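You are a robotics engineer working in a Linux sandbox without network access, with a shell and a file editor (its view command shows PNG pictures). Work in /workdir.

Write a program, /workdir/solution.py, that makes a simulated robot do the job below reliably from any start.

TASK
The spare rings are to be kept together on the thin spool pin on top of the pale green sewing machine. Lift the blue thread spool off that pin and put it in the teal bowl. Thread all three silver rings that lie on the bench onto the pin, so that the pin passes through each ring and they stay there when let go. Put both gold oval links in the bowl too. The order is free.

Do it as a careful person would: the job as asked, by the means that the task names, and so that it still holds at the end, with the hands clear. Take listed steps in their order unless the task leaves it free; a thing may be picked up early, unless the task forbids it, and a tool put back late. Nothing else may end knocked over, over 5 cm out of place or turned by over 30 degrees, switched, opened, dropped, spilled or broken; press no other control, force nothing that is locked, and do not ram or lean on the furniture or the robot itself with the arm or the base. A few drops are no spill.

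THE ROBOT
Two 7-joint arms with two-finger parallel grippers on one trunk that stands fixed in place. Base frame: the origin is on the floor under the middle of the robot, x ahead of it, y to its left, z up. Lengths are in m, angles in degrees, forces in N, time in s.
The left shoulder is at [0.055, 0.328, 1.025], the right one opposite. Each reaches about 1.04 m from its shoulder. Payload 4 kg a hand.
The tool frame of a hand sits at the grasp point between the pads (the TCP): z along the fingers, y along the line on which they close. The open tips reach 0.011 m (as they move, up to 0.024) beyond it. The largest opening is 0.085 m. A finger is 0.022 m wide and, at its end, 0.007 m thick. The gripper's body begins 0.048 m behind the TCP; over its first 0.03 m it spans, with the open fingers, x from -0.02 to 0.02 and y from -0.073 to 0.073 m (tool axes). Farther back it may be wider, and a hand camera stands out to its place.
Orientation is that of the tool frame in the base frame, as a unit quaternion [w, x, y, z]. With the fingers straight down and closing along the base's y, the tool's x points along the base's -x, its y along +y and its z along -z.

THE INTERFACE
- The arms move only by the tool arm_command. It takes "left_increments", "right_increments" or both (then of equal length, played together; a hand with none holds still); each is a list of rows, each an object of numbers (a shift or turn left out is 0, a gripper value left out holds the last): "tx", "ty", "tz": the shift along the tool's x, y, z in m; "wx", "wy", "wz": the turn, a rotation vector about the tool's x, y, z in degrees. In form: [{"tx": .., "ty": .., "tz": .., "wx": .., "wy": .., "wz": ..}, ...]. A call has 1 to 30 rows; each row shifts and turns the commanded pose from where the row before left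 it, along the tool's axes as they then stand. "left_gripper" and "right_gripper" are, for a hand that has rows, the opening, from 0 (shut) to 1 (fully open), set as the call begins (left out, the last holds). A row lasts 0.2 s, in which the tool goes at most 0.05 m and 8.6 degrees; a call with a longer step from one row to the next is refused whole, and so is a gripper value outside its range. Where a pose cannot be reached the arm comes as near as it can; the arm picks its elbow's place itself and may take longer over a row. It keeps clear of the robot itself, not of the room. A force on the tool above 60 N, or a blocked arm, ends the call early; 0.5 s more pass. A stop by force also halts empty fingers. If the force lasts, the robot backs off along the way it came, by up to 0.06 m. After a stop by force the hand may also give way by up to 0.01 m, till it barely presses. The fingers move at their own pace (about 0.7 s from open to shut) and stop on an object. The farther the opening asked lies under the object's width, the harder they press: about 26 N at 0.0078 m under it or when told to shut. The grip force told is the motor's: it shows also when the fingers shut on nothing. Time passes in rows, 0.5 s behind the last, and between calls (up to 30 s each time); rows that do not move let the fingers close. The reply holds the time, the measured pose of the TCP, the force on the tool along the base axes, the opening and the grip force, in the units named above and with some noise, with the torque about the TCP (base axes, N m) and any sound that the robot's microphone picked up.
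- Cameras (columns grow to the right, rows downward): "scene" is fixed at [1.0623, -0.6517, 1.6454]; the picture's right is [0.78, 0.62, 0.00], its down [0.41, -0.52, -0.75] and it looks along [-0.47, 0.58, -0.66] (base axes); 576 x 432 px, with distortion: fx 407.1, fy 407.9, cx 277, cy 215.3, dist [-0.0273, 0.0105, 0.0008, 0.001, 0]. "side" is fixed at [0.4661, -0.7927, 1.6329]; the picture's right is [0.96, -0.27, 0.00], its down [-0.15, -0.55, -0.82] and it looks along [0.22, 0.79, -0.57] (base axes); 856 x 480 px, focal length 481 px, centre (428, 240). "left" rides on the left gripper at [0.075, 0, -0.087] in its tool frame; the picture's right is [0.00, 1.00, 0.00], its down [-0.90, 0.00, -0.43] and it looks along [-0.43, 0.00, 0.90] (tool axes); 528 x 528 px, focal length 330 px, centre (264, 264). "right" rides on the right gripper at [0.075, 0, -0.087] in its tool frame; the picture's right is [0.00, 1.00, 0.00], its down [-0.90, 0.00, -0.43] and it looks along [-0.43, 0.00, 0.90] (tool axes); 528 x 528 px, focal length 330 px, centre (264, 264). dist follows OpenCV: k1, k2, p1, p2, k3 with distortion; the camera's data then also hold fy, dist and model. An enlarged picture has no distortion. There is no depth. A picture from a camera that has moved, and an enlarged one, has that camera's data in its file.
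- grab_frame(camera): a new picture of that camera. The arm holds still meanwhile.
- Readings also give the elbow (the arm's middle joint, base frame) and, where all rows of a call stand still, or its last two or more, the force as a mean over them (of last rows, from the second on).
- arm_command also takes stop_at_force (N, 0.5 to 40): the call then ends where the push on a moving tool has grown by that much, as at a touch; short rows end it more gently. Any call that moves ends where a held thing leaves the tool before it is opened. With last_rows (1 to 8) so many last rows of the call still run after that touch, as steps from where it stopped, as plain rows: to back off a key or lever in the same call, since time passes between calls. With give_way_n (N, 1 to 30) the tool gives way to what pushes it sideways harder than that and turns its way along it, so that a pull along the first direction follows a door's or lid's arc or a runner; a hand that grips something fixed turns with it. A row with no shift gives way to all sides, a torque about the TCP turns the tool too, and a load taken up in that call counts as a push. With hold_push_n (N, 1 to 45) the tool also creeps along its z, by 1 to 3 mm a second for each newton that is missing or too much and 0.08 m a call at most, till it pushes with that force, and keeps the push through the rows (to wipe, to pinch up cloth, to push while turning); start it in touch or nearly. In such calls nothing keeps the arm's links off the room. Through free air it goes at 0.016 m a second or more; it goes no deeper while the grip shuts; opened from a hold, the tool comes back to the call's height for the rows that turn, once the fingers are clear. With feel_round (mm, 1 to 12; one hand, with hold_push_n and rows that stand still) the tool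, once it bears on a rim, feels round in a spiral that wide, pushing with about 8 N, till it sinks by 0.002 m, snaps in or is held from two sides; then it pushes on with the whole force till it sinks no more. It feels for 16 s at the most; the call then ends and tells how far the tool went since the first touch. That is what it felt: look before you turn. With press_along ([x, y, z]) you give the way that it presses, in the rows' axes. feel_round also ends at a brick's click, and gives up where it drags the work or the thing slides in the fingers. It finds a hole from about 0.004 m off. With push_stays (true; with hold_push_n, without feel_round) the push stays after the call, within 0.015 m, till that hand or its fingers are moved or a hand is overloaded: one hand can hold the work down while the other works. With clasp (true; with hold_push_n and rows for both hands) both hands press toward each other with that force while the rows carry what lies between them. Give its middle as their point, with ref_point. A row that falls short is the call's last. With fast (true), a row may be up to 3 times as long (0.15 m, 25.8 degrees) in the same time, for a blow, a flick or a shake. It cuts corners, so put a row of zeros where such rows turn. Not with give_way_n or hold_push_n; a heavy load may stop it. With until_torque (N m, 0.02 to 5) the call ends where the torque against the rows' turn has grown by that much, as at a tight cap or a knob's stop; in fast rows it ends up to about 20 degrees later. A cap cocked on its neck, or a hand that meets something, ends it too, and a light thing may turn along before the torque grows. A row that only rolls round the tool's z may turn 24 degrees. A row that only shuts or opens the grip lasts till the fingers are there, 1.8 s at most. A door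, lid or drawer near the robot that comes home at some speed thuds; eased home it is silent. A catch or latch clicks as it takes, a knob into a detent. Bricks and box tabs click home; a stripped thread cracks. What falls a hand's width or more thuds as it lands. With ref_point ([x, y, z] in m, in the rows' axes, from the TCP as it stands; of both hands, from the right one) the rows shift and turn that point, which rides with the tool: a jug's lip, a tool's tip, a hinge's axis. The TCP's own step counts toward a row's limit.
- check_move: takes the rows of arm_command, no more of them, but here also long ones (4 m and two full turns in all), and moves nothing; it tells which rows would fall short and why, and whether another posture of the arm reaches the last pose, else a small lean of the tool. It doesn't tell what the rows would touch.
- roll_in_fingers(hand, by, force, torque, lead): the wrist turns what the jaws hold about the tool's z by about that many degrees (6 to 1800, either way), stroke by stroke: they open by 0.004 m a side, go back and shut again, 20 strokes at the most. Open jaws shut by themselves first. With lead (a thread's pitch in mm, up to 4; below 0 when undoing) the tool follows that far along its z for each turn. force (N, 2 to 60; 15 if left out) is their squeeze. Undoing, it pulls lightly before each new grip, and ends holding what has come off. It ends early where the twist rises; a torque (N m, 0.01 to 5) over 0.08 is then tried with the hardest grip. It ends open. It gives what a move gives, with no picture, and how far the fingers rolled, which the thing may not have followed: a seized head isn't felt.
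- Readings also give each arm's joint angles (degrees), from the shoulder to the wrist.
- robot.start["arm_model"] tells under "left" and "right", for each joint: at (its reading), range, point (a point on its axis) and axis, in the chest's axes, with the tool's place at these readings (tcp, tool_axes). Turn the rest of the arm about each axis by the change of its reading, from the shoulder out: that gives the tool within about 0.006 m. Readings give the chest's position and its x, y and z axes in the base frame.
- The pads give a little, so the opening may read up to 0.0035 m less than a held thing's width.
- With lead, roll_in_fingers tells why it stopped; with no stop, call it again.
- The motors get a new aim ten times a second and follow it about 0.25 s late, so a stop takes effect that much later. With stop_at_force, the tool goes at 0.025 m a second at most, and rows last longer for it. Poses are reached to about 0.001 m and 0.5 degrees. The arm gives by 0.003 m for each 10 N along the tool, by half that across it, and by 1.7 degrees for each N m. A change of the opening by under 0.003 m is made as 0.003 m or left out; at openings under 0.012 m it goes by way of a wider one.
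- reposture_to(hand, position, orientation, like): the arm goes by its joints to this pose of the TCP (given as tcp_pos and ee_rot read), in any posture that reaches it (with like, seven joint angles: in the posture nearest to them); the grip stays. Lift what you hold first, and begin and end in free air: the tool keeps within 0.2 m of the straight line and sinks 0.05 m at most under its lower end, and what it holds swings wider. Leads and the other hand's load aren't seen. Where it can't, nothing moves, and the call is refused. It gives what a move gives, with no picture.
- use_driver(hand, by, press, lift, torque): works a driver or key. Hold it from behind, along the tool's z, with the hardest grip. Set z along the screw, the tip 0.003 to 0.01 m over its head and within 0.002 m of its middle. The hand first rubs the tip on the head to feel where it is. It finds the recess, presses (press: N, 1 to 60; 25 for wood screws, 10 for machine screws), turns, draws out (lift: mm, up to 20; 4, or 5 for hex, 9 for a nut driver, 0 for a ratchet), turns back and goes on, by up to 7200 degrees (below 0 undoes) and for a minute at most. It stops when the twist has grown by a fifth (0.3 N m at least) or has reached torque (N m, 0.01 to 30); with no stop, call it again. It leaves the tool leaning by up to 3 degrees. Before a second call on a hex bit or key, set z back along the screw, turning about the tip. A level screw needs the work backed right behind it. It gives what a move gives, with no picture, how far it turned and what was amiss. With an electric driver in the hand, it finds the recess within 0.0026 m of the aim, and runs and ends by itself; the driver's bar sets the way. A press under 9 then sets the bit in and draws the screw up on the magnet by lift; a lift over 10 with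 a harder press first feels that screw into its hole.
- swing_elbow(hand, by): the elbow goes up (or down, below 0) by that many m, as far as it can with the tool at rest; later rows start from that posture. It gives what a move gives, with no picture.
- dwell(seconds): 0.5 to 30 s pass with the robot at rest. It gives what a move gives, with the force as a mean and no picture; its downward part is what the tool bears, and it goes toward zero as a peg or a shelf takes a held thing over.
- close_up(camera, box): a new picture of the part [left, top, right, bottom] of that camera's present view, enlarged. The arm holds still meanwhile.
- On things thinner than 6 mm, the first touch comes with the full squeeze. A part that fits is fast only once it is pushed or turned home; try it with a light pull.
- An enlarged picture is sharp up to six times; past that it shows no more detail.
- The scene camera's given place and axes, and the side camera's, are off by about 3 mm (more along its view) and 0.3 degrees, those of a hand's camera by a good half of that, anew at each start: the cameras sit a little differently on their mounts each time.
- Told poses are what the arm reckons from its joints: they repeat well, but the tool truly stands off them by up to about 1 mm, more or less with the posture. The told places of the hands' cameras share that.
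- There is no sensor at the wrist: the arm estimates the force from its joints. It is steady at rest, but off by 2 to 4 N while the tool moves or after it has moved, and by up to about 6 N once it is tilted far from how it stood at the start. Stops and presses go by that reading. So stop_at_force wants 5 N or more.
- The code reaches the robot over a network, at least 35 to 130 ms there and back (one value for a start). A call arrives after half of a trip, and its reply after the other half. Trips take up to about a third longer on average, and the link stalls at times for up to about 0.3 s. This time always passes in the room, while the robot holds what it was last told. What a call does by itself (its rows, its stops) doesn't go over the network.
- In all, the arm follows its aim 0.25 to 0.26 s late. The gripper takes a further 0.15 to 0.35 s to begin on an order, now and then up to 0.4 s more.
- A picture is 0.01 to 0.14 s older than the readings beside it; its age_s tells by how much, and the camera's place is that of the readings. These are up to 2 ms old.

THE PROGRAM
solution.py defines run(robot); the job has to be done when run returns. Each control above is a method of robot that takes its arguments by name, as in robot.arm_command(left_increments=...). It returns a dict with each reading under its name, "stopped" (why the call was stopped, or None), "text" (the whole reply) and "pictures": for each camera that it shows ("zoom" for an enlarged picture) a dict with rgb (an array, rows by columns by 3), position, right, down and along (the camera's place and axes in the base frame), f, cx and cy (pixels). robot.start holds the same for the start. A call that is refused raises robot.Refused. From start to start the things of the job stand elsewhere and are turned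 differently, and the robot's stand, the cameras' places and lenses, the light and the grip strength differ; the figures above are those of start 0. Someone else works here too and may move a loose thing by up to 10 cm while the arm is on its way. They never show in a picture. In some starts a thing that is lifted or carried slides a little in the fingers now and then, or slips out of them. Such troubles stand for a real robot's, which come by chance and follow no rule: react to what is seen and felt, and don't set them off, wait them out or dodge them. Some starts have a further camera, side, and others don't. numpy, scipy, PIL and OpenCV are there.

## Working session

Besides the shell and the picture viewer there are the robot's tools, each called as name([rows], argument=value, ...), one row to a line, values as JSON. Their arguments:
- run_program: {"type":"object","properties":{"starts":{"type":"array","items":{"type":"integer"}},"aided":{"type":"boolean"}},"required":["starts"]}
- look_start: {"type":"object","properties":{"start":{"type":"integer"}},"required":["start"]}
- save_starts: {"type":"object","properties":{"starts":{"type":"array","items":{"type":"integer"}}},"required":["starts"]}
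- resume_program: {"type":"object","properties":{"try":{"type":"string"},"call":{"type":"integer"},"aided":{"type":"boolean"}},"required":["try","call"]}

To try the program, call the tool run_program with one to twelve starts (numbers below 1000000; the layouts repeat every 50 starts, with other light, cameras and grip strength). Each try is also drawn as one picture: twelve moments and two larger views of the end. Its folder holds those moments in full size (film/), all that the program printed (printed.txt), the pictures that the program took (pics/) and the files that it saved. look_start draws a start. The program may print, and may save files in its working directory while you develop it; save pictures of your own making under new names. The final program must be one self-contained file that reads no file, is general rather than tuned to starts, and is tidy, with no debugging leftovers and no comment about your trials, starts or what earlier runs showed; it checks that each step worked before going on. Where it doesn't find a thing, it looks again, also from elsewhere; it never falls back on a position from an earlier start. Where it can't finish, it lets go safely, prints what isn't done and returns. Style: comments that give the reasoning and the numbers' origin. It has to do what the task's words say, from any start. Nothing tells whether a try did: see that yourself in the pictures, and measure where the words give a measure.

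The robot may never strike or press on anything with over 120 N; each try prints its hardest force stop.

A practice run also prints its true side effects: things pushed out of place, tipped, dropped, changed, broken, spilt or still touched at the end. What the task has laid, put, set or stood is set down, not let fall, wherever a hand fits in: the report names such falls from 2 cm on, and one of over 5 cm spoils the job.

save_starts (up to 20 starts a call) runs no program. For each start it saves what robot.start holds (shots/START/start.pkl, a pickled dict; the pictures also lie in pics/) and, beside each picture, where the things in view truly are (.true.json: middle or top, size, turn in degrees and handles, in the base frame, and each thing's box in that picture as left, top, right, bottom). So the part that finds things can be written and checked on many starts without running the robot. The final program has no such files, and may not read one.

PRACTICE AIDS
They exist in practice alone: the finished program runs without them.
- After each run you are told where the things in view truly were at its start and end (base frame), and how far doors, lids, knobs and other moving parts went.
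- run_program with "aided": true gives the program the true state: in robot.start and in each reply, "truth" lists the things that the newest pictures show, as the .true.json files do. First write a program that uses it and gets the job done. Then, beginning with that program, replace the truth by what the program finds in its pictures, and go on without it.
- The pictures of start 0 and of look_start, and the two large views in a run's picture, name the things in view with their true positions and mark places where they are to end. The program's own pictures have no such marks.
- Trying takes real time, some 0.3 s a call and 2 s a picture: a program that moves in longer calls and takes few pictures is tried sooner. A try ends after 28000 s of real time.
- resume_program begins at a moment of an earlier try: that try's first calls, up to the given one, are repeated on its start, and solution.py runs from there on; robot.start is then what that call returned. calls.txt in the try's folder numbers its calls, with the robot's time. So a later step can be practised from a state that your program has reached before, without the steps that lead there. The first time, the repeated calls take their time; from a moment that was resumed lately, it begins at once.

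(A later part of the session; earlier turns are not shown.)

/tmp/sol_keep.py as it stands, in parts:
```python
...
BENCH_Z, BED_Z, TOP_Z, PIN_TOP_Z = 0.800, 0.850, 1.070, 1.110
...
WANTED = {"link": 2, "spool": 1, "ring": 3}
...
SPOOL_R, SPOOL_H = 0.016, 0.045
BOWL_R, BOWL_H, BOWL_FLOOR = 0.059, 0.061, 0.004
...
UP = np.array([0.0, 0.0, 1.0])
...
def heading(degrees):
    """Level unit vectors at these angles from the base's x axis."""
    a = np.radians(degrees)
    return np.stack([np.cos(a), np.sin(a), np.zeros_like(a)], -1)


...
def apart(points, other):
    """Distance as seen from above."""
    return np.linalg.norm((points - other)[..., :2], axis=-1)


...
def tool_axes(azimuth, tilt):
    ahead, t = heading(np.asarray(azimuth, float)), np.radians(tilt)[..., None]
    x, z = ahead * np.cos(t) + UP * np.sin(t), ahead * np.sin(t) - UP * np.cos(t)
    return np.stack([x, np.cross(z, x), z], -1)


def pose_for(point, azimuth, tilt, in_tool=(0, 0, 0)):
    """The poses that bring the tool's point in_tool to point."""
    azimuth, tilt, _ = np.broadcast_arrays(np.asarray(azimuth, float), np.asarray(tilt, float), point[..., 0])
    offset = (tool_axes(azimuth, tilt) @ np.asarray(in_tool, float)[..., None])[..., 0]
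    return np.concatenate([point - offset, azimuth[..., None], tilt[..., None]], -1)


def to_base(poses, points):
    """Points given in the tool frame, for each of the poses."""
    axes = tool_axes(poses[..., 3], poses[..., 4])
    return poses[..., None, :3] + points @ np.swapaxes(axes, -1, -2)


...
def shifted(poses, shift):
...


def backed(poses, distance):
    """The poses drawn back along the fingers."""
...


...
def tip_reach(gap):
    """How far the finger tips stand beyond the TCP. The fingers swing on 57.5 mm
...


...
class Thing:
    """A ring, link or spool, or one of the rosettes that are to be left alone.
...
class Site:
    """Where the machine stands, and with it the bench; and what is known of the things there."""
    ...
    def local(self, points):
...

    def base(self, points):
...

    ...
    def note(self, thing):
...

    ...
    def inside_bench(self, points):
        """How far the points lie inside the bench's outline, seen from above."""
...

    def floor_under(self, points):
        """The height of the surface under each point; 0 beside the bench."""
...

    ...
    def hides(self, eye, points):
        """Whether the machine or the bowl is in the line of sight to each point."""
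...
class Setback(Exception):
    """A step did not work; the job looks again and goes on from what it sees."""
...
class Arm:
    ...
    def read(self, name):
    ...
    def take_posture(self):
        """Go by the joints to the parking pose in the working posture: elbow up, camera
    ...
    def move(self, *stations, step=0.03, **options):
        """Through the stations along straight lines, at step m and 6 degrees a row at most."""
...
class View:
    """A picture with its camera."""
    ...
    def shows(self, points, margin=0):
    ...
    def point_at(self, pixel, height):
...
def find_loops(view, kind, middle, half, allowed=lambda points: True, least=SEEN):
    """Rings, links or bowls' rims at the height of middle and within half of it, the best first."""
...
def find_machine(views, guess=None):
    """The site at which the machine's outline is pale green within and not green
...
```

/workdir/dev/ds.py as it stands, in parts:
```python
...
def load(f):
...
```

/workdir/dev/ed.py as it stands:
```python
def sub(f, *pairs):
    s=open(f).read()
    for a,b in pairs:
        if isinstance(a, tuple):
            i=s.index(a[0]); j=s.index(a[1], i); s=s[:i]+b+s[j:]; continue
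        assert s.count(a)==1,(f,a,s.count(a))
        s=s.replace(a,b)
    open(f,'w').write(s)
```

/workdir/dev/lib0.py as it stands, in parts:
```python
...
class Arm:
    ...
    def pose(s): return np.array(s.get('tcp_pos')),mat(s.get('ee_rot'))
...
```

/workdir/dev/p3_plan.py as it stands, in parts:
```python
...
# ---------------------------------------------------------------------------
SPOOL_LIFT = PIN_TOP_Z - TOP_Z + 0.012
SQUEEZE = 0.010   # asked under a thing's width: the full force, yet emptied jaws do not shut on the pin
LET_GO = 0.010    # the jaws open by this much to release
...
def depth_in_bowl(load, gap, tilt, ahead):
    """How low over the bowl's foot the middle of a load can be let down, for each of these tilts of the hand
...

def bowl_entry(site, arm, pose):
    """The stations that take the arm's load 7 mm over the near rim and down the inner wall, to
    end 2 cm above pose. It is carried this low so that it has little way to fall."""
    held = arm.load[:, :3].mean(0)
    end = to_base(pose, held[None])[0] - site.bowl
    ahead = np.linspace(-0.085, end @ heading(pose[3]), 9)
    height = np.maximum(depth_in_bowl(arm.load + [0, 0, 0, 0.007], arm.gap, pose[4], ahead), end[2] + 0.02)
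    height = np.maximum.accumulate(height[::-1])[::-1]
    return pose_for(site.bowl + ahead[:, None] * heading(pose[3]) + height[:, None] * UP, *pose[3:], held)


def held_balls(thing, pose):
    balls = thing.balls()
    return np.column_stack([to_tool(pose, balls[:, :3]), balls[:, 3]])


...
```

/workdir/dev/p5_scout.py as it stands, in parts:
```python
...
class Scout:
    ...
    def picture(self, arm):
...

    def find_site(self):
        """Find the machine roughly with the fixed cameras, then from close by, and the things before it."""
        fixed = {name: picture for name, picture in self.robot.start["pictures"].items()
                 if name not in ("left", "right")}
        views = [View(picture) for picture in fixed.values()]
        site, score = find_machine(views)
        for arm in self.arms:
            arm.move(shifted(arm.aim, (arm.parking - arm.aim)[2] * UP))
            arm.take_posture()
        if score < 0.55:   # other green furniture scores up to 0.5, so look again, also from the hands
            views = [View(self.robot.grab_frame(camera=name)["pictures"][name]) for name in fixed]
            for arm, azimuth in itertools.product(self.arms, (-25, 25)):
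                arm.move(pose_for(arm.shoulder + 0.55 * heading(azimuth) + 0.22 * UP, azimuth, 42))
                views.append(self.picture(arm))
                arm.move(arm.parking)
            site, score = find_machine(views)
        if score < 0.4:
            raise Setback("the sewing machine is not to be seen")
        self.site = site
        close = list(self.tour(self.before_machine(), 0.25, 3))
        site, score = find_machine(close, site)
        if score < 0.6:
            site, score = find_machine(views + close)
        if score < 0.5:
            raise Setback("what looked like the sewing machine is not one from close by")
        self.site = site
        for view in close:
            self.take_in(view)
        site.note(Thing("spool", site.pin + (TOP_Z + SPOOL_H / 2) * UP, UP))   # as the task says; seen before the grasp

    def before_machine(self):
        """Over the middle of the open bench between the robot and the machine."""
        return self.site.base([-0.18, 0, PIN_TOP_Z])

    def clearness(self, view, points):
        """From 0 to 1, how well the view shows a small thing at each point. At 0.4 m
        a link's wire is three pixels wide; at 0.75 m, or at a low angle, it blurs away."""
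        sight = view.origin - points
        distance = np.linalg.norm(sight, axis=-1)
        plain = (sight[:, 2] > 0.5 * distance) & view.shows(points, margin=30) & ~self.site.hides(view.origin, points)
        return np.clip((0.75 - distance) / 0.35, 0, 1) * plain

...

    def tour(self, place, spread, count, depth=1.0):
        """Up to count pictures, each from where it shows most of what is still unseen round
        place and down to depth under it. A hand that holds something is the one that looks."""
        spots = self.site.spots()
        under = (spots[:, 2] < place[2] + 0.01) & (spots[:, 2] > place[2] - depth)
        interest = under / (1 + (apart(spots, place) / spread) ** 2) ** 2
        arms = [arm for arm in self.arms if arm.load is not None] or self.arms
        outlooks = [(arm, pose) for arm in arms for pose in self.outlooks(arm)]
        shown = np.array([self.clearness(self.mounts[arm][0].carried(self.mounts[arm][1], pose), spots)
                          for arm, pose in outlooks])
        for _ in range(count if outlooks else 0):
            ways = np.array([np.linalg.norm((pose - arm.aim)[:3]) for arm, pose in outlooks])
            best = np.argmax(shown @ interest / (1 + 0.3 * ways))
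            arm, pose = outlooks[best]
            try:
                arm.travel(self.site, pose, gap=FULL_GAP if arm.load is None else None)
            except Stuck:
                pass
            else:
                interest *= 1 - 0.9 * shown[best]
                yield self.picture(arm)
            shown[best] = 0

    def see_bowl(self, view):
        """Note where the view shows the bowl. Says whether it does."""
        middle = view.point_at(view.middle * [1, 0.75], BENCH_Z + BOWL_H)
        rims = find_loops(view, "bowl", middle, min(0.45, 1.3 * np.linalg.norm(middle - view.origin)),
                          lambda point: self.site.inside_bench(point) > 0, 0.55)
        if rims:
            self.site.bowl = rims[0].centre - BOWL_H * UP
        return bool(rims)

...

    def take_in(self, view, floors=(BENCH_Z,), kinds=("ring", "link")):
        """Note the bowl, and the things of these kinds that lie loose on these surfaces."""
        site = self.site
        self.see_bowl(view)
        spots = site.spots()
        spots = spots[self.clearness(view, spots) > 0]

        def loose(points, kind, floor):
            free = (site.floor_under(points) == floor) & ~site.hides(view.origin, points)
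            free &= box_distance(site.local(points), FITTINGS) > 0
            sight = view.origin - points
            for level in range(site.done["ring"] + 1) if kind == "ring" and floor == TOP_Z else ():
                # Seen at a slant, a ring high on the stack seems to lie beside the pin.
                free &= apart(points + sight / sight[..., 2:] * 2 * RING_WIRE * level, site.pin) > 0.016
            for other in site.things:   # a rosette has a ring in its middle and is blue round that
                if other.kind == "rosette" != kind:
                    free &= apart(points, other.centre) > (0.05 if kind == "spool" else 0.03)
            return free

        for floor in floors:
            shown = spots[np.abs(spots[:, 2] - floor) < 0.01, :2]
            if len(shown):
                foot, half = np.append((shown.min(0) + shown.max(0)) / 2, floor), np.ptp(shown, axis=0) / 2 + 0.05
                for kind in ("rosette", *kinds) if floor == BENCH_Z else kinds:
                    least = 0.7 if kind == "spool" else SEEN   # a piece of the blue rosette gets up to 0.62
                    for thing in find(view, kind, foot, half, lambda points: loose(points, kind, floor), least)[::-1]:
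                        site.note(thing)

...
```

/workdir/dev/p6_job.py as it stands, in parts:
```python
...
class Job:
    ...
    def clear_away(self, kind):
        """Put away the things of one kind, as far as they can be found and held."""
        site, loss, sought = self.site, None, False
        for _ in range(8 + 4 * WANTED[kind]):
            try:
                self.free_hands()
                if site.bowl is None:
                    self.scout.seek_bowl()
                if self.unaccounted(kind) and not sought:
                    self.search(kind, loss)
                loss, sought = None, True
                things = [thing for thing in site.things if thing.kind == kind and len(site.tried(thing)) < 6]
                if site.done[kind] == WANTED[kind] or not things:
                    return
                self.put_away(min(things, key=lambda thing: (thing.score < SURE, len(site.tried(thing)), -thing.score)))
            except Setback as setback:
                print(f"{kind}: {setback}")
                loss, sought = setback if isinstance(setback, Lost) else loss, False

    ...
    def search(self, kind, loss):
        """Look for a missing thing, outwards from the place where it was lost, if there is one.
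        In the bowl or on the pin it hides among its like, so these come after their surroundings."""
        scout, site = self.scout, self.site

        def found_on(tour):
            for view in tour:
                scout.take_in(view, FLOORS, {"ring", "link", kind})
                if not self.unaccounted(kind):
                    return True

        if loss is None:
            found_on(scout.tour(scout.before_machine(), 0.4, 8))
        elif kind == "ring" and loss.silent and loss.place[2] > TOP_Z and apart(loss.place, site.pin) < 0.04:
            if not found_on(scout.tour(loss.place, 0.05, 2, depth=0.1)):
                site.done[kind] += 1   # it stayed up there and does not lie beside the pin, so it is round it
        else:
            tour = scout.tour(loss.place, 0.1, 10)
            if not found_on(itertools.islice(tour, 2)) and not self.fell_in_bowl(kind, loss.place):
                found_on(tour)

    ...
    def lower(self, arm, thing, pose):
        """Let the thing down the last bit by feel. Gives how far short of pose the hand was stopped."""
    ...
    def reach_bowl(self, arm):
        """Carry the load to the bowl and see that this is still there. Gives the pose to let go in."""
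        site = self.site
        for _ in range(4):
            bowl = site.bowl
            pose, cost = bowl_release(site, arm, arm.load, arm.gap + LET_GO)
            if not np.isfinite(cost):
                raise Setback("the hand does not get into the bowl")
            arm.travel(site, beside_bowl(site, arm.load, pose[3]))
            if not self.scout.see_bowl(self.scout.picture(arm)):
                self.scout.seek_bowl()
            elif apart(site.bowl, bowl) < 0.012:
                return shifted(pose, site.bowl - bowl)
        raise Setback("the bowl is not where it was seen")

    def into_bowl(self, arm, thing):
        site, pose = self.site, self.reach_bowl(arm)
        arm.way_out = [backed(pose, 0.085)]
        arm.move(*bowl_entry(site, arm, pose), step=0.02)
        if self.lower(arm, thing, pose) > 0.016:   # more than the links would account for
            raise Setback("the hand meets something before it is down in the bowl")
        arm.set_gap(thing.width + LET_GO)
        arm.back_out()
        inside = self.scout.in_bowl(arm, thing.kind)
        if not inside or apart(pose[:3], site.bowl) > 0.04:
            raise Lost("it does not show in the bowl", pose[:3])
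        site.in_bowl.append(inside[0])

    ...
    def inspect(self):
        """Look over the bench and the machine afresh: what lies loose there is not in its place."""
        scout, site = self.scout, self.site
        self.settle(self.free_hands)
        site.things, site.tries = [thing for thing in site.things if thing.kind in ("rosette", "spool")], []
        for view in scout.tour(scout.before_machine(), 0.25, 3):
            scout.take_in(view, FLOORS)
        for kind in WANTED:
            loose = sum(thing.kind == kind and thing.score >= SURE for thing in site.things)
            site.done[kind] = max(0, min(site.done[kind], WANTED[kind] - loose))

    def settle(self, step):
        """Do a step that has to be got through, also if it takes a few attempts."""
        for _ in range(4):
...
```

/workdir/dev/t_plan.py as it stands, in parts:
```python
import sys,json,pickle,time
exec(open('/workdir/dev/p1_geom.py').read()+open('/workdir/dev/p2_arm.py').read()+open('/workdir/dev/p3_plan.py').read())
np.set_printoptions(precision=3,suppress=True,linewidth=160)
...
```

View /tmp/spool.png

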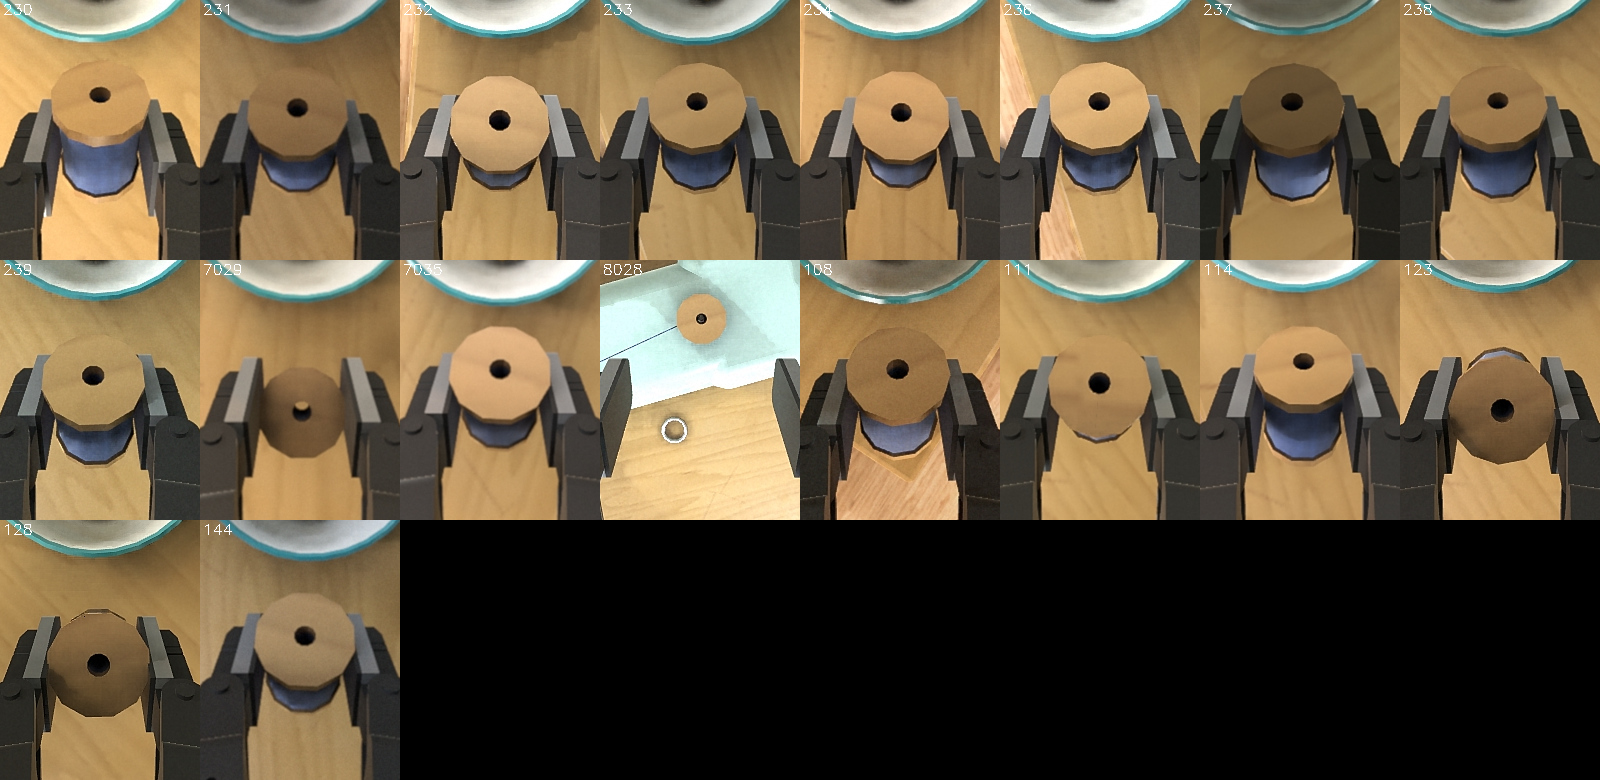

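View /tmp/link.png

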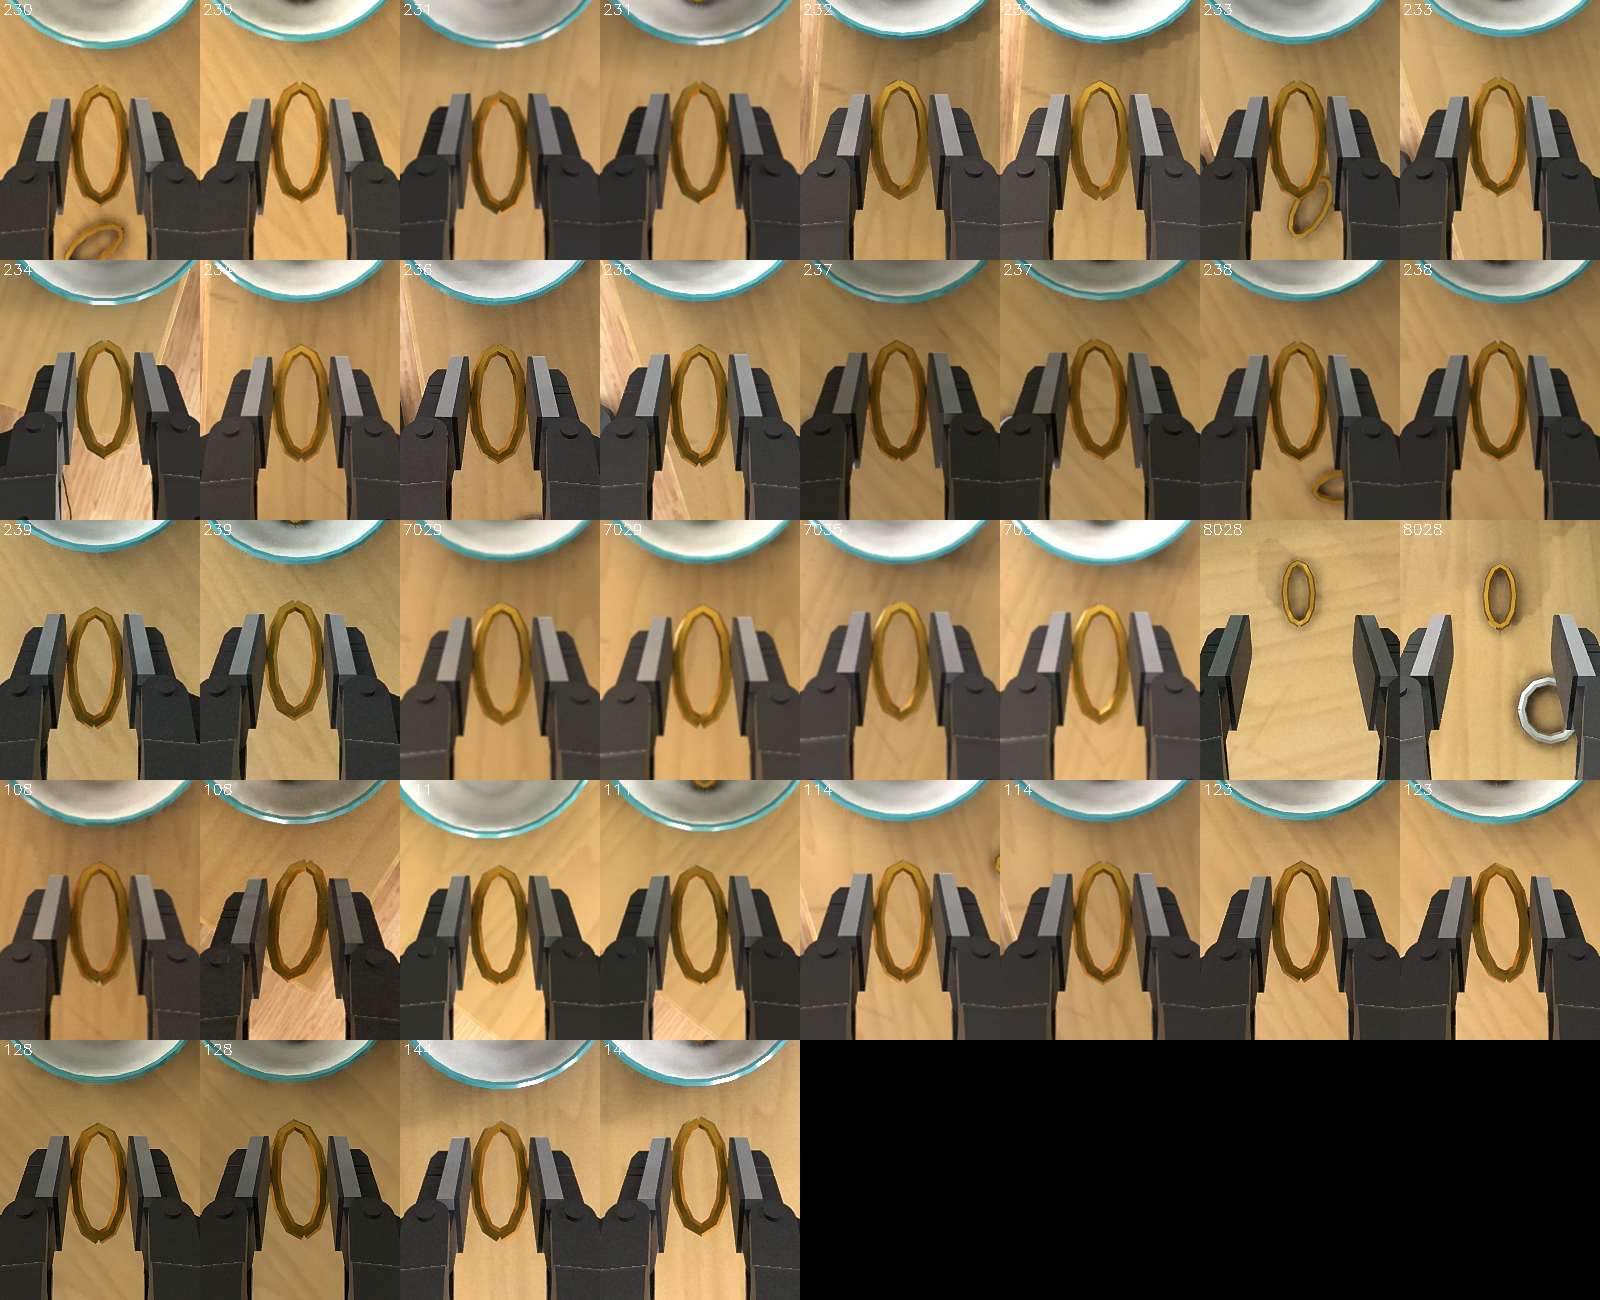

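```bash
cd /workdir; for s in 233 236; do grep "picture\|see_bowl\|!!" runs/033_start$s/log.txt | head -24 | cut -c1-100 | paste - - | cut -c1-180; done; python3 - <<'E'
import cv2,numpy as np,glob
rows=[]
for s in (233,236):
    F=[f for f in sorted(glob.glob(f'runs/033_start{s}/pics/*.png')) if '/000_' not in f][:10]
    rows.append(np.hstack([cv2.resize(cv2.imread(f),(190,190),interpolation=cv2.INTER_AREA) for f in F]))
cv2.imwrite('/tmp/m.png',np.vstack(rows))
E
```

```text
[ 26.9 #6]  picture left [  0.536   0.094   0.98  -26.125  45.257] gap 0.0853 F [-2.7, -2.4, -1.1] q	[ 34.5 #9]  picture right [ 0.539 -0.305  0.98  43.152 44.991] gap 0.0853 F [-0
[ 37.2 #11]  picture right [ 0.637 -0.104  1.18  21.59  44.996] gap 0.0853 F [-0.6, 1.9, -1.0] q [ 4	[ 37.2 #11]  see_bowl (False, None)
[ 37.2 #11]  see_bowl (False, None)	[ 37.2 #11]  see_bowl (False, None)
[ 43.3 #13]  picture right [ 0.539 -0.002  1.08  -5.754 30.176] gap 0.0853 F [-0.4, 0.8, -0.8] q [ 7	[ 43.3 #13]  see_bowl (False, None)
[ 45.0 #15]  picture right [  0.639  -0.003   1.18  -10.59   44.745] gap 0.0853 F [-2.5, 2.4, -1.0] 	[ 45.0 #15]  see_bowl (False, None)
[ 47.2 #17]  picture right [ 0.438 -0.002  1.08   0.834 29.907] gap 0.0853 F [-1.1, 1.0, -0.1] q [ 9	[ 47.2 #17]  see_bowl (False, None)
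[ 50.3 #19]  picture right [  0.538  -0.201   0.98  -24.847  44.883] gap 0.0853 F [-2.2, 1.0, -1.4] 	[ 50.3 #19]  see_bowl (False, None)
[ 65.3 #23]  picture left [ 0.639  0.099  0.98  18.104 44.788] gap 0.0853 F [0.1, -2.2, -1.8] q [  3	[ 65.3 #23]  see_bowl (False, None)
[ 74.2 #26]  picture right [ 0.839 -0.402  0.981 34.587 45.038] gap 0.0853 F [-0.8, 2.4, -1.7] q [-3	[ 74.2 #26]  see_bowl (False, None)
[ 85.5 #29]  picture left [  0.539   0.098   0.98  -26.131  44.905] gap 0.0853 F [0.8, -1.5, 0.2] q 	[ 85.5 #29]  see_bowl (False, None)
[ 94.2 #32]  picture right [ 0.539 -0.302  0.98  43.364 44.855] gap 0.0853 F [-3.0, 0.6, -0.8] q [-3	[ 94.2 #32]  see_bowl (False, None)
[ 96.9 #34]  picture right [ 0.639 -0.102  1.181 21.39  44.908] gap 0.0853 F [-1.6, 1.3, -0.3] q [ 4	[ 96.9 #34]  see_bowl (False, None)
[ 27.4 #6]  picture left [  0.528   0.1     0.981 -26.113  44.962] gap 0.0851 F [0.1, -0.2, 0.7] q [	[ 35.8 #9]  picture right [ 0.533 -0.3    0.98  43.704 45.078] gap 0.0851 F [2.
[ 40.0 #11]  picture right [ 0.629  0.001  1.181 -9.776 44.942] gap 0.0851 F [1.4, -0.6, 0.5] q [ 71	[ 40.0 #11]  see_bowl (False, None)
[ 40.0 #11]  see_bowl (False, None)	[ 40.0 #11]  see_bowl (False, None)
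[ 45.7 #13]  picture right [ 0.541  0.006  1.08  -4.975 30.157] gap 0.0851 F [0.5, 0.3, 0.5] q [ 73 	[ 45.7 #13]  see_bowl (False, None)
[ 47.4 #15]  picture right [ 0.642  0.005  1.181 -9.976 44.745] gap 0.0851 F [2.4, -1.1, -2.0] q [ 6	[ 47.4 #15]  see_bowl (False, None)
[ 49.9 #17]  picture right [ 0.44  -0.093  1.08  -8.261 30.093] gap 0.0851 F [1.3, 0.2, -0.7] q [ 93	[ 49.9 #17]  see_bowl (False, None)
[ 52.2 #19]  picture right [  0.641  -0.195   0.98  -26.851  44.891] gap 0.0851 F [-0.1, 0.5, 0.3] q	[ 52.2 #19]  see_bowl (False, None)
[ 56.1 #21]  picture right [ 0.641 -0.095  0.981 61.803 45.122] gap 0.0851 F [1.3, -1.6, 0.3] q [-32	[ 56.1 #21]  see_bowl (False, None)
[ 59.1 #23]  picture right [ 0.84  -0.296  0.981  2.361 45.028] gap 0.0851 F [0.2, 0.1, 0.0] q [ -4 	[ 59.1 #23]  see_bowl (False, None)
[ 63.9 #25]  picture right [ 0.64  -0.095  1.08  22.084 14.967] gap 0.0851 F [2.4, 0.6, -0.2] q [ 11	[ 63.9 #25]  see_bowl (False, None)
[ 65.7 #27]  picture right [ 0.64  -0.095  1.18  21.965 45.034] gap 0.0851 F [1.3, 1.2, -1.6] q [  2	[ 65.7 #27]  see_bowl (False, None)
[ 67.8 #29]  picture right [ 0.44  -0.093  1.081 -8.402 30.459] gap 0.0851 F [2.1, 0.5, -1.1] q [ 40	[ 67.8 #29]  see_bowl (False, None)
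```

View /tmp/m.png

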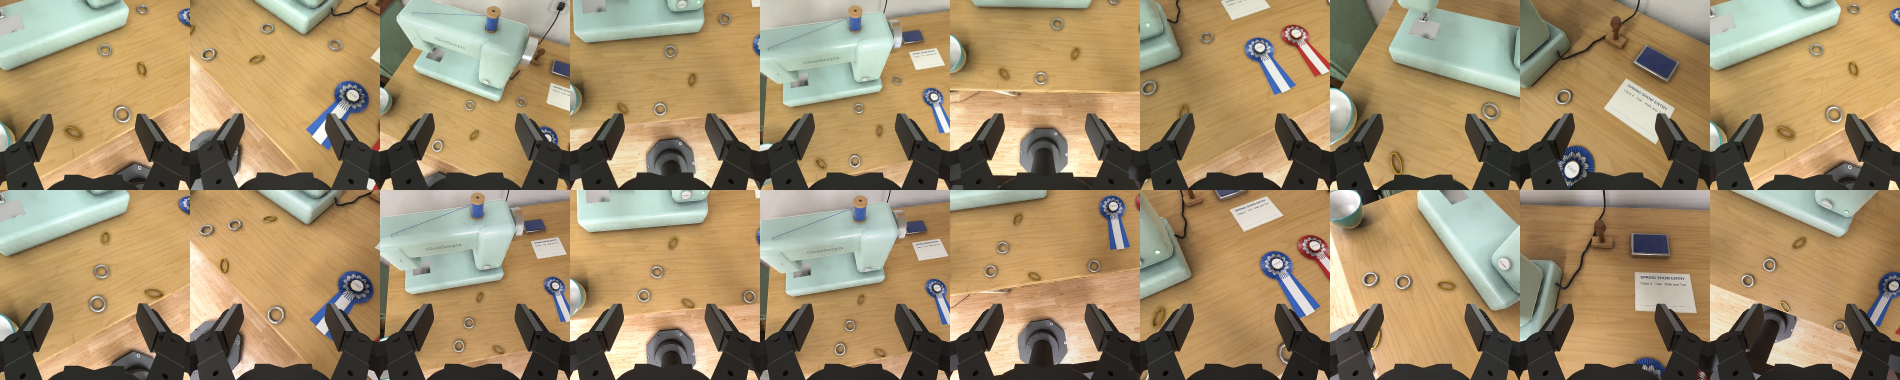

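```bash
cd /workdir; cat > dev/t_bowl2.py <<'E'
import numpy as np; np.set_printoptions(suppress=True,linewidth=170,precision=2)
import sys,time,pickle; sys.path.insert(0,'dev')
from ds import *
for p in ('p1_geom','p4_see'): exec(open(f'dev/{p}.py').read())
R=[]
for d in sorted(glob.glob('shots/*'))[int(sys.argv[1])::2]:
    st=pickle.load(open(d+'/start.pkl','rb'))
    T=json.load(open(d+'/pics/000_scene.true.json'))['things']; pin=[t for t in T if t['name']=='spool pin'][0]
    B=[t for t in T if t['name']=='bowl']
    if not B: print(d,'no bowl in scene'); continue
    S=Site(pin['top'],pin['yaw']+90); row=[]; t0=time.time()
    for n in ('scene','side'):
        V=View(st['pictures'][n])
        F=find_loops(V,'bowl',S.base([-0.15,-0.1,BENCH_Z+BOWL_H]),0.55,lambda p:(S.inside_bench(p)>0)&(S.floor_under(p)==BENCH_Z)&~S.hides(V.origin,p),0.3)
        good=[f.score for f in F if apart(f.centre,np.array(B[0]['centre']))<0.03]; bad=[f.score for f in F if apart(f.centre,np.array(B[0]['centre']))>=0.03]
        row+=[max(good,default=0),max(bad,default=0)]
    R.append(row)
    if row[0]<=row[1]: print(d,np.array(row),S.local(np.array(B[0]['centre']))[:2],'%.1fs'%(time.time()-t0),flush=True)
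R=np.array(R); print(len(R),np.percentile(R,[0,10,50,90,100],axis=0),'scene right',(R[:,0]>R[:,1]).mean(),'side right',(R[:,2]>R[:,3]).mean())
E
(timeout 500 python3 dev/t_bowl2.py 0 > /tmp/n0.txt &  timeout 500 python3 dev/t_bowl2.py 1 > /tmp/n1.txt; wait); tail -n 22 /tmp/n0.txt /tmp/n1.txt
```

```text
==> /tmp/n0.txt <==
shots/0 [0.   0.   0.31 0.  ] [-0.33  0.22] 0.6s
shots/11 [0.   0.   0.53 0.  ] [-0.22  0.25] 0.5s
shots/15 [0.   0.   0.77 0.  ] [-0.27  0.35] 0.5s
shots/23 [0.   0.   0.46 0.  ] [-0.22  0.26] 0.5s
shots/27 [0.   0.   0.49 0.  ] [-0.31  0.3 ] 0.5s
shots/29 [0.   0.   0.73 0.  ] [-0.29  0.32] 0.7s
shots/43 [0 0 0 0] [-0.29  0.28] 0.6s
shots/50 [0 0 0 0] [-0.33  0.22] 0.5s
shots/7035 [0.   0.   0.74 0.  ] [-0.31  0.24] 0.6s
shots/7043 [0 0 0 0] [-0.29  0.28] 0.6s
shots/7045 [0.   0.   0.44 0.  ] [-0.21  0.26] 0.6s
shots/8028 [0.   0.   0.46 0.  ] [-0.16  0.32] 0.5s
shots/9022 [0.   0.   0.63 0.  ] [-0.24  0.22] 0.5s
shots/9028 [0.   0.   0.43 0.  ] [-0.16  0.32] 0.5s
60 [[0.   0.   0.   0.  ]
 [0.   0.   0.   0.  ]
 [0.45 0.   0.57 0.  ]
 [0.7  0.   0.75 0.  ]
 [0.72 0.   0.79 0.33]] scene right 0.7666666666666667 side right 0.8833333333333333

==> /tmp/n1.txt <==
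shots/12 [0.   0.   0.66 0.  ] [-0.29  0.33] 0.6s
shots/2002 [0.   0.   0.64 0.  ] [-0.16  0.31] 0.5s
shots/22 [0.   0.   0.64 0.  ] [-0.24  0.22] 0.5s
shots/28 [0.   0.   0.52 0.  ] [-0.16  0.32] 0.7s
shots/3003 [0.   0.   0.42 0.  ] [-0.31  0.3 ] 0.6s
shots/34 [0.   0.   0.66 0.  ] [-0.31  0.26] 0.5s
shots/7006 [0.   0.   0.64 0.  ] [-0.26  0.3 ] 0.6s
shots/7012 [0.   0.   0.68 0.  ] [-0.29  0.33] 0.6s
shots/72 [0 0 0 0] [-0.24  0.22] 0.6s
shots/8005 [0.   0.   0.67 0.  ] [-0.24  0.34] 0.7s
shots/8023 [0.   0.   0.62 0.  ] [-0.22  0.26] 0.5s
shots/9 [0.   0.   0.76 0.  ] [-0.28  0.31] 0.5s
shots/9044 [0.   0.   0.42 0.  ] [-0.28  0.18] 0.5s
60 [[0.   0.   0.   0.  ]
 [0.   0.   0.43 0.  ]
 [0.42 0.   0.64 0.  ]
 [0.69 0.   0.76 0.  ]
 [0.76 0.   0.79 0.  ]] scene right 0.7833333333333333 side right 0.95
```

```bash
cd /workdir; python3 - <<'E'
import sys; sys.path.insert(0,'dev')
from ed import sub
sub('dev/p5_scout.py',
(("    def find_site(self):","    def before_machine(self):"),'''    def overviews(self):
        """New pictures of the fixed cameras."""
        return [View(self.robot.grab_frame(camera=name)["pictures"][name])
                for name in self.robot.start["pictures"] if name not in ("left", "right")]

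    def find_site(self):
        """Find the machine roughly with the fixed cameras, then from close by, and the things before it."""
        views = [View(picture) for name, picture in self.robot.start["pictures"].items()
                 if name not in ("left", "right")]
        site, score = find_machine(views)
        for arm in self.arms:
            arm.move(shifted(arm.aim, (arm.parking - arm.aim)[2] * UP))
            arm.take_posture()
        if score < 0.55:   # other green furniture scores up to 0.5, so look again, also from the hands
            views = self.overviews()
            for arm, azimuth in itertools.product(self.arms, (-25, 25)):
                arm.move(pose_for(arm.shoulder + 0.55 * heading(azimuth) + 0.22 * UP, azimuth, 42))
                views.append(self.picture(arm))
                arm.move(arm.parking)
            site, score = find_machine(views)
        if score < 0.4:
            raise Setback("the sewing machine is not to be seen")
        self.site = site
        close = list(self.tour(self.before_machine(), 0.25, 3))
        site, score = find_machine(close, site)
        if score < 0.6:
            site, score = find_machine(views + close)
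        if score < 0.5:
            raise Setback("what looked like the sewing machine is not one from close by")
        self.site = site
        for view in close:
            self.take_in(view)
        site.note(Thing("spool", site.pin + (TOP_Z + SPOOL_H / 2) * UP, UP))   # as the task says; seen before the grasp
        if site.bowl is None and not self.seek_bowl():
            raise Setback("the bowl is not to be seen")

'''),
('''    def clearness(self, view, points):
        """From 0 to 1, how well the view shows a small thing at each point. At 0.4 m
        a link's wire is three pixels wide; at 0.75 m, or at a low angle, it blurs away."""
''','''    def clearness(self, view, points, margin=30):
        """From 0 to 1, how well the view shows a thing at each point, with so many pixels round it.
        At 0.4 m a link's wire is three pixels wide; at 0.75 m, or at a low angle, it blurs away."""
'''),
("view.shows(points, margin=30) & ~","view.shows(points, margin) & ~"),
("    def tour(self, place, spread, count, depth=1.0):","    def tour(self, place, spread, count, depth=1.0, margin=30):"),
("self.mounts[arm][1], pose), spots)\n","self.mounts[arm][1], pose), spots, margin)\n"),
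(("    def see_bowl(self, view):","    def take_in("),'''    def rims(self, view, middle, half, least):
        """Where the foot of the bowl is, if the view shows its rim within half of middle."""
        rims = find_loops(view, "bowl", middle, half, lambda point: self.site.floor_under(point) == BENCH_Z, least)
        return [rim.centre - BOWL_H * UP for rim in rims[:1]]

    def see_bowl(self, view):
        """Note where a hand's view shows the bowl. Says whether it does."""
        middle = view.point_at(view.middle * [1, 0.75], BENCH_Z + BOWL_H)
        feet = self.rims(view, middle, min(0.45, 1.3 * np.linalg.norm(middle - view.origin)), 0.55)
        if feet:
            self.site.bowl = feet[0]
        return bool(feet)

    def seek_bowl(self):
        """Look for the bowl where it was last, or where a fixed camera shows something
        like it, and then all over the bench. Says whether it was found."""
        site = self.site
        hints = [site.bowl] if site.bowl is not None else [
            foot for view in self.overviews() for foot in self.rims(view, site.base([0, 0, BENCH_Z + BOWL_H]), 0.6, 0.3)]
        rounds = [(hint + BOWL_H * UP, 0.04, 2) for hint in hints] + [(self.before_machine(), 0.6, 16)]
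        return any(self.see_bowl(view) for round_ in rounds for view in self.tour(*round_, margin=90))

'''))
sub('dev/p6_job.py',
("""                if site.bowl is None:
                    self.scout.seek_bowl()
""",""),
("scout.tour(scout.before_machine(), 0.4, 8)","scout.tour(scout.before_machine(), 0.4, 14)"),
("""            if not self.scout.see_bowl(self.scout.picture(arm)):
                self.scout.seek_bowl()
            elif apart(site.bowl, bowl) < 0.012:
                return shifted(pose, site.bowl - bowl)
""","""            if self.scout.see_bowl(self.scout.picture(arm)):
                if apart(site.bowl, bowl) < 0.012:
                    return shifted(pose, site.bowl - bowl)
            elif not self.scout.seek_bowl():
                break
"""),
("""        if self.lower(arm, thing, pose) > 0.016:   # more than the links would account for
""","""        if self.lower(arm, thing, pose) > 0.016 + slide:   # more than the links would account for
"""),
("""        site, pose = self.site, self.reach_bowl(arm)
        arm.way_out = [backed(pose, 0.085)]
        arm.move(*bowl_entry(site, arm, pose), step=0.02)
""","""        site, pose = self.site, self.reach_bowl(arm)
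        slide = room_to_slide(arm, pose)
        arm.way_out = [backed(pose, 0.085)]
        arm.move(*bowl_entry(site, arm, pose, slide), step=0.02)
"""),
("""            site.done[kind] = max(0, min(site.done[kind], WANTED[kind] - loose))
""","""            site.done[kind] = max(0, min(site.done[kind], WANTED[kind] - loose))
        if not scout.seek_bowl():
            site.done.update(link=0, spool=0)
"""))
sub('dev/p3_plan.py',
("SPOOL_LIFT = PIN_TOP_Z - TOP_Z + 0.012\n","SPOOL_LIFT = PIN_TOP_Z - TOP_Z + 0.025   # clear of the pin, also if it slides a little in the fingers\n"),
(("def bowl_entry(","def held_balls("),'''def room_to_slide(arm, pose):
    """How far the arm's load can slide down unnoticed in this pose, before it drops from
    the lower corner of the finger tips: about 5 mm for a link, and 30 for the spool."""
    sides = np.abs(arm.load[:, 1] - arm.load[:, 1].mean())
    gripped = to_base(pose, arm.load[sides > 0.8 * sides.max(), :3])
    return max(0, gripped[:, 2].max() - to_base(pose, np.array([[-0.011, 0, tip_reach(arm.gap)]]))[0, 2])


def bowl_entry(site, arm, pose, slide):
    """The stations that take the arm's load over the near rim and down the inner wall, to end above pose.
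    It is carried low, so that it has little way to fall; but even if it has slid down by slide, it keeps
    6 mm off, for the bowl is too light to be felt and would be pushed away."""
    load = arm.load + [*(-slide * UP @ tool_axes(*pose[3:])), 0]
    held = load[:, :3].mean(0)
    end = to_base(pose, held[None])[0] - site.bowl
    ahead = np.linspace(-0.095, end @ heading(pose[3]), 9)
    height = np.maximum(depth_in_bowl(load + [0, 0, 0, 0.006], arm.gap, pose[4], ahead), end[2] + slide + 0.012)
    height = np.maximum.accumulate(height[::-1])[::-1]
    return pose_for(site.bowl + ahead[:, None] * heading(pose[3]) + height[:, None] * UP, *pose[3:], held)


'''))
E
cat dev/t_entry.py
```

```text
import sys,json,pickle,time
exec(open('/workdir/dev/t_plan.py').read().split("if __name__")[0])
for s in map(int,sys.argv[1:]):
    r=R(); r.start=pickle.load(open(f'/workdir/shots/{s}/start.pkl','rb'))
    site=truth_site(json.load(open(f'/workdir/shots/{s}/pics/000_scene.true.json'))['things'])
    arms=[Arm(r,'left'),Arm(r,'right')]
    print('start',s)
    for t in sorted(site.things,key=lambda t:list(WANTED).index(t.kind)):
        t0=time.time(); g=choose_grasp(site,arms,t); t1=time.time()-t0
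        site.forget(t)
        if g is None: print('  NONE',t.kind); continue
        a=g.arm; a.load=held_balls(t,g.pose); a.gap=g.width
        if t.kind=='ring':
            over,down,c=threading_poses(site,a,t,g.pose); B=to_base(over,a.load[:,:3])
            print('  ring %.1fs grasp tilt %.0f pin tilt %.0f lowest %.3f cost %.1f'%(t1,g.pose[4],over[4],B[:,2].min()-.003,g.cost))
        else:
            p,c=bowl_release(site,a,a.load,g.width+LET_GO); E=bowl_entry(site,a,p)
            w=[beside_bowl(site,a.load,p[3]),*E]
            P=np.vstack([between(x,y,0.001,1) for x,y in zip(w,w[1:])])
            room=lambda b:(bowl_distance(to_base(P,b[:,:3]),site.bowl)-b[:,3]).min()
            L=to_base(E,a.load[:,:3]); low=(L[...,2]-a.load[:,3]).min(1); ah=(L.mean(1)-site.bowl)@heading(p[3])
            print('  %s %.1fs grasp %.0f bowl tilt %.0f room load %.1f hand %.1f other %.0f'%(t.kind,t1,g.pose[4],p[4],1000*room(a.load),1000*room(hand_balls(a.gap)),1000*site.clearance(P,a.balls(),bowl=False).min()),' '.join('%d:%d'%(1000*x,1000*(y-.8)) for x,y in zip(ah,low)))
        a.load=None
```

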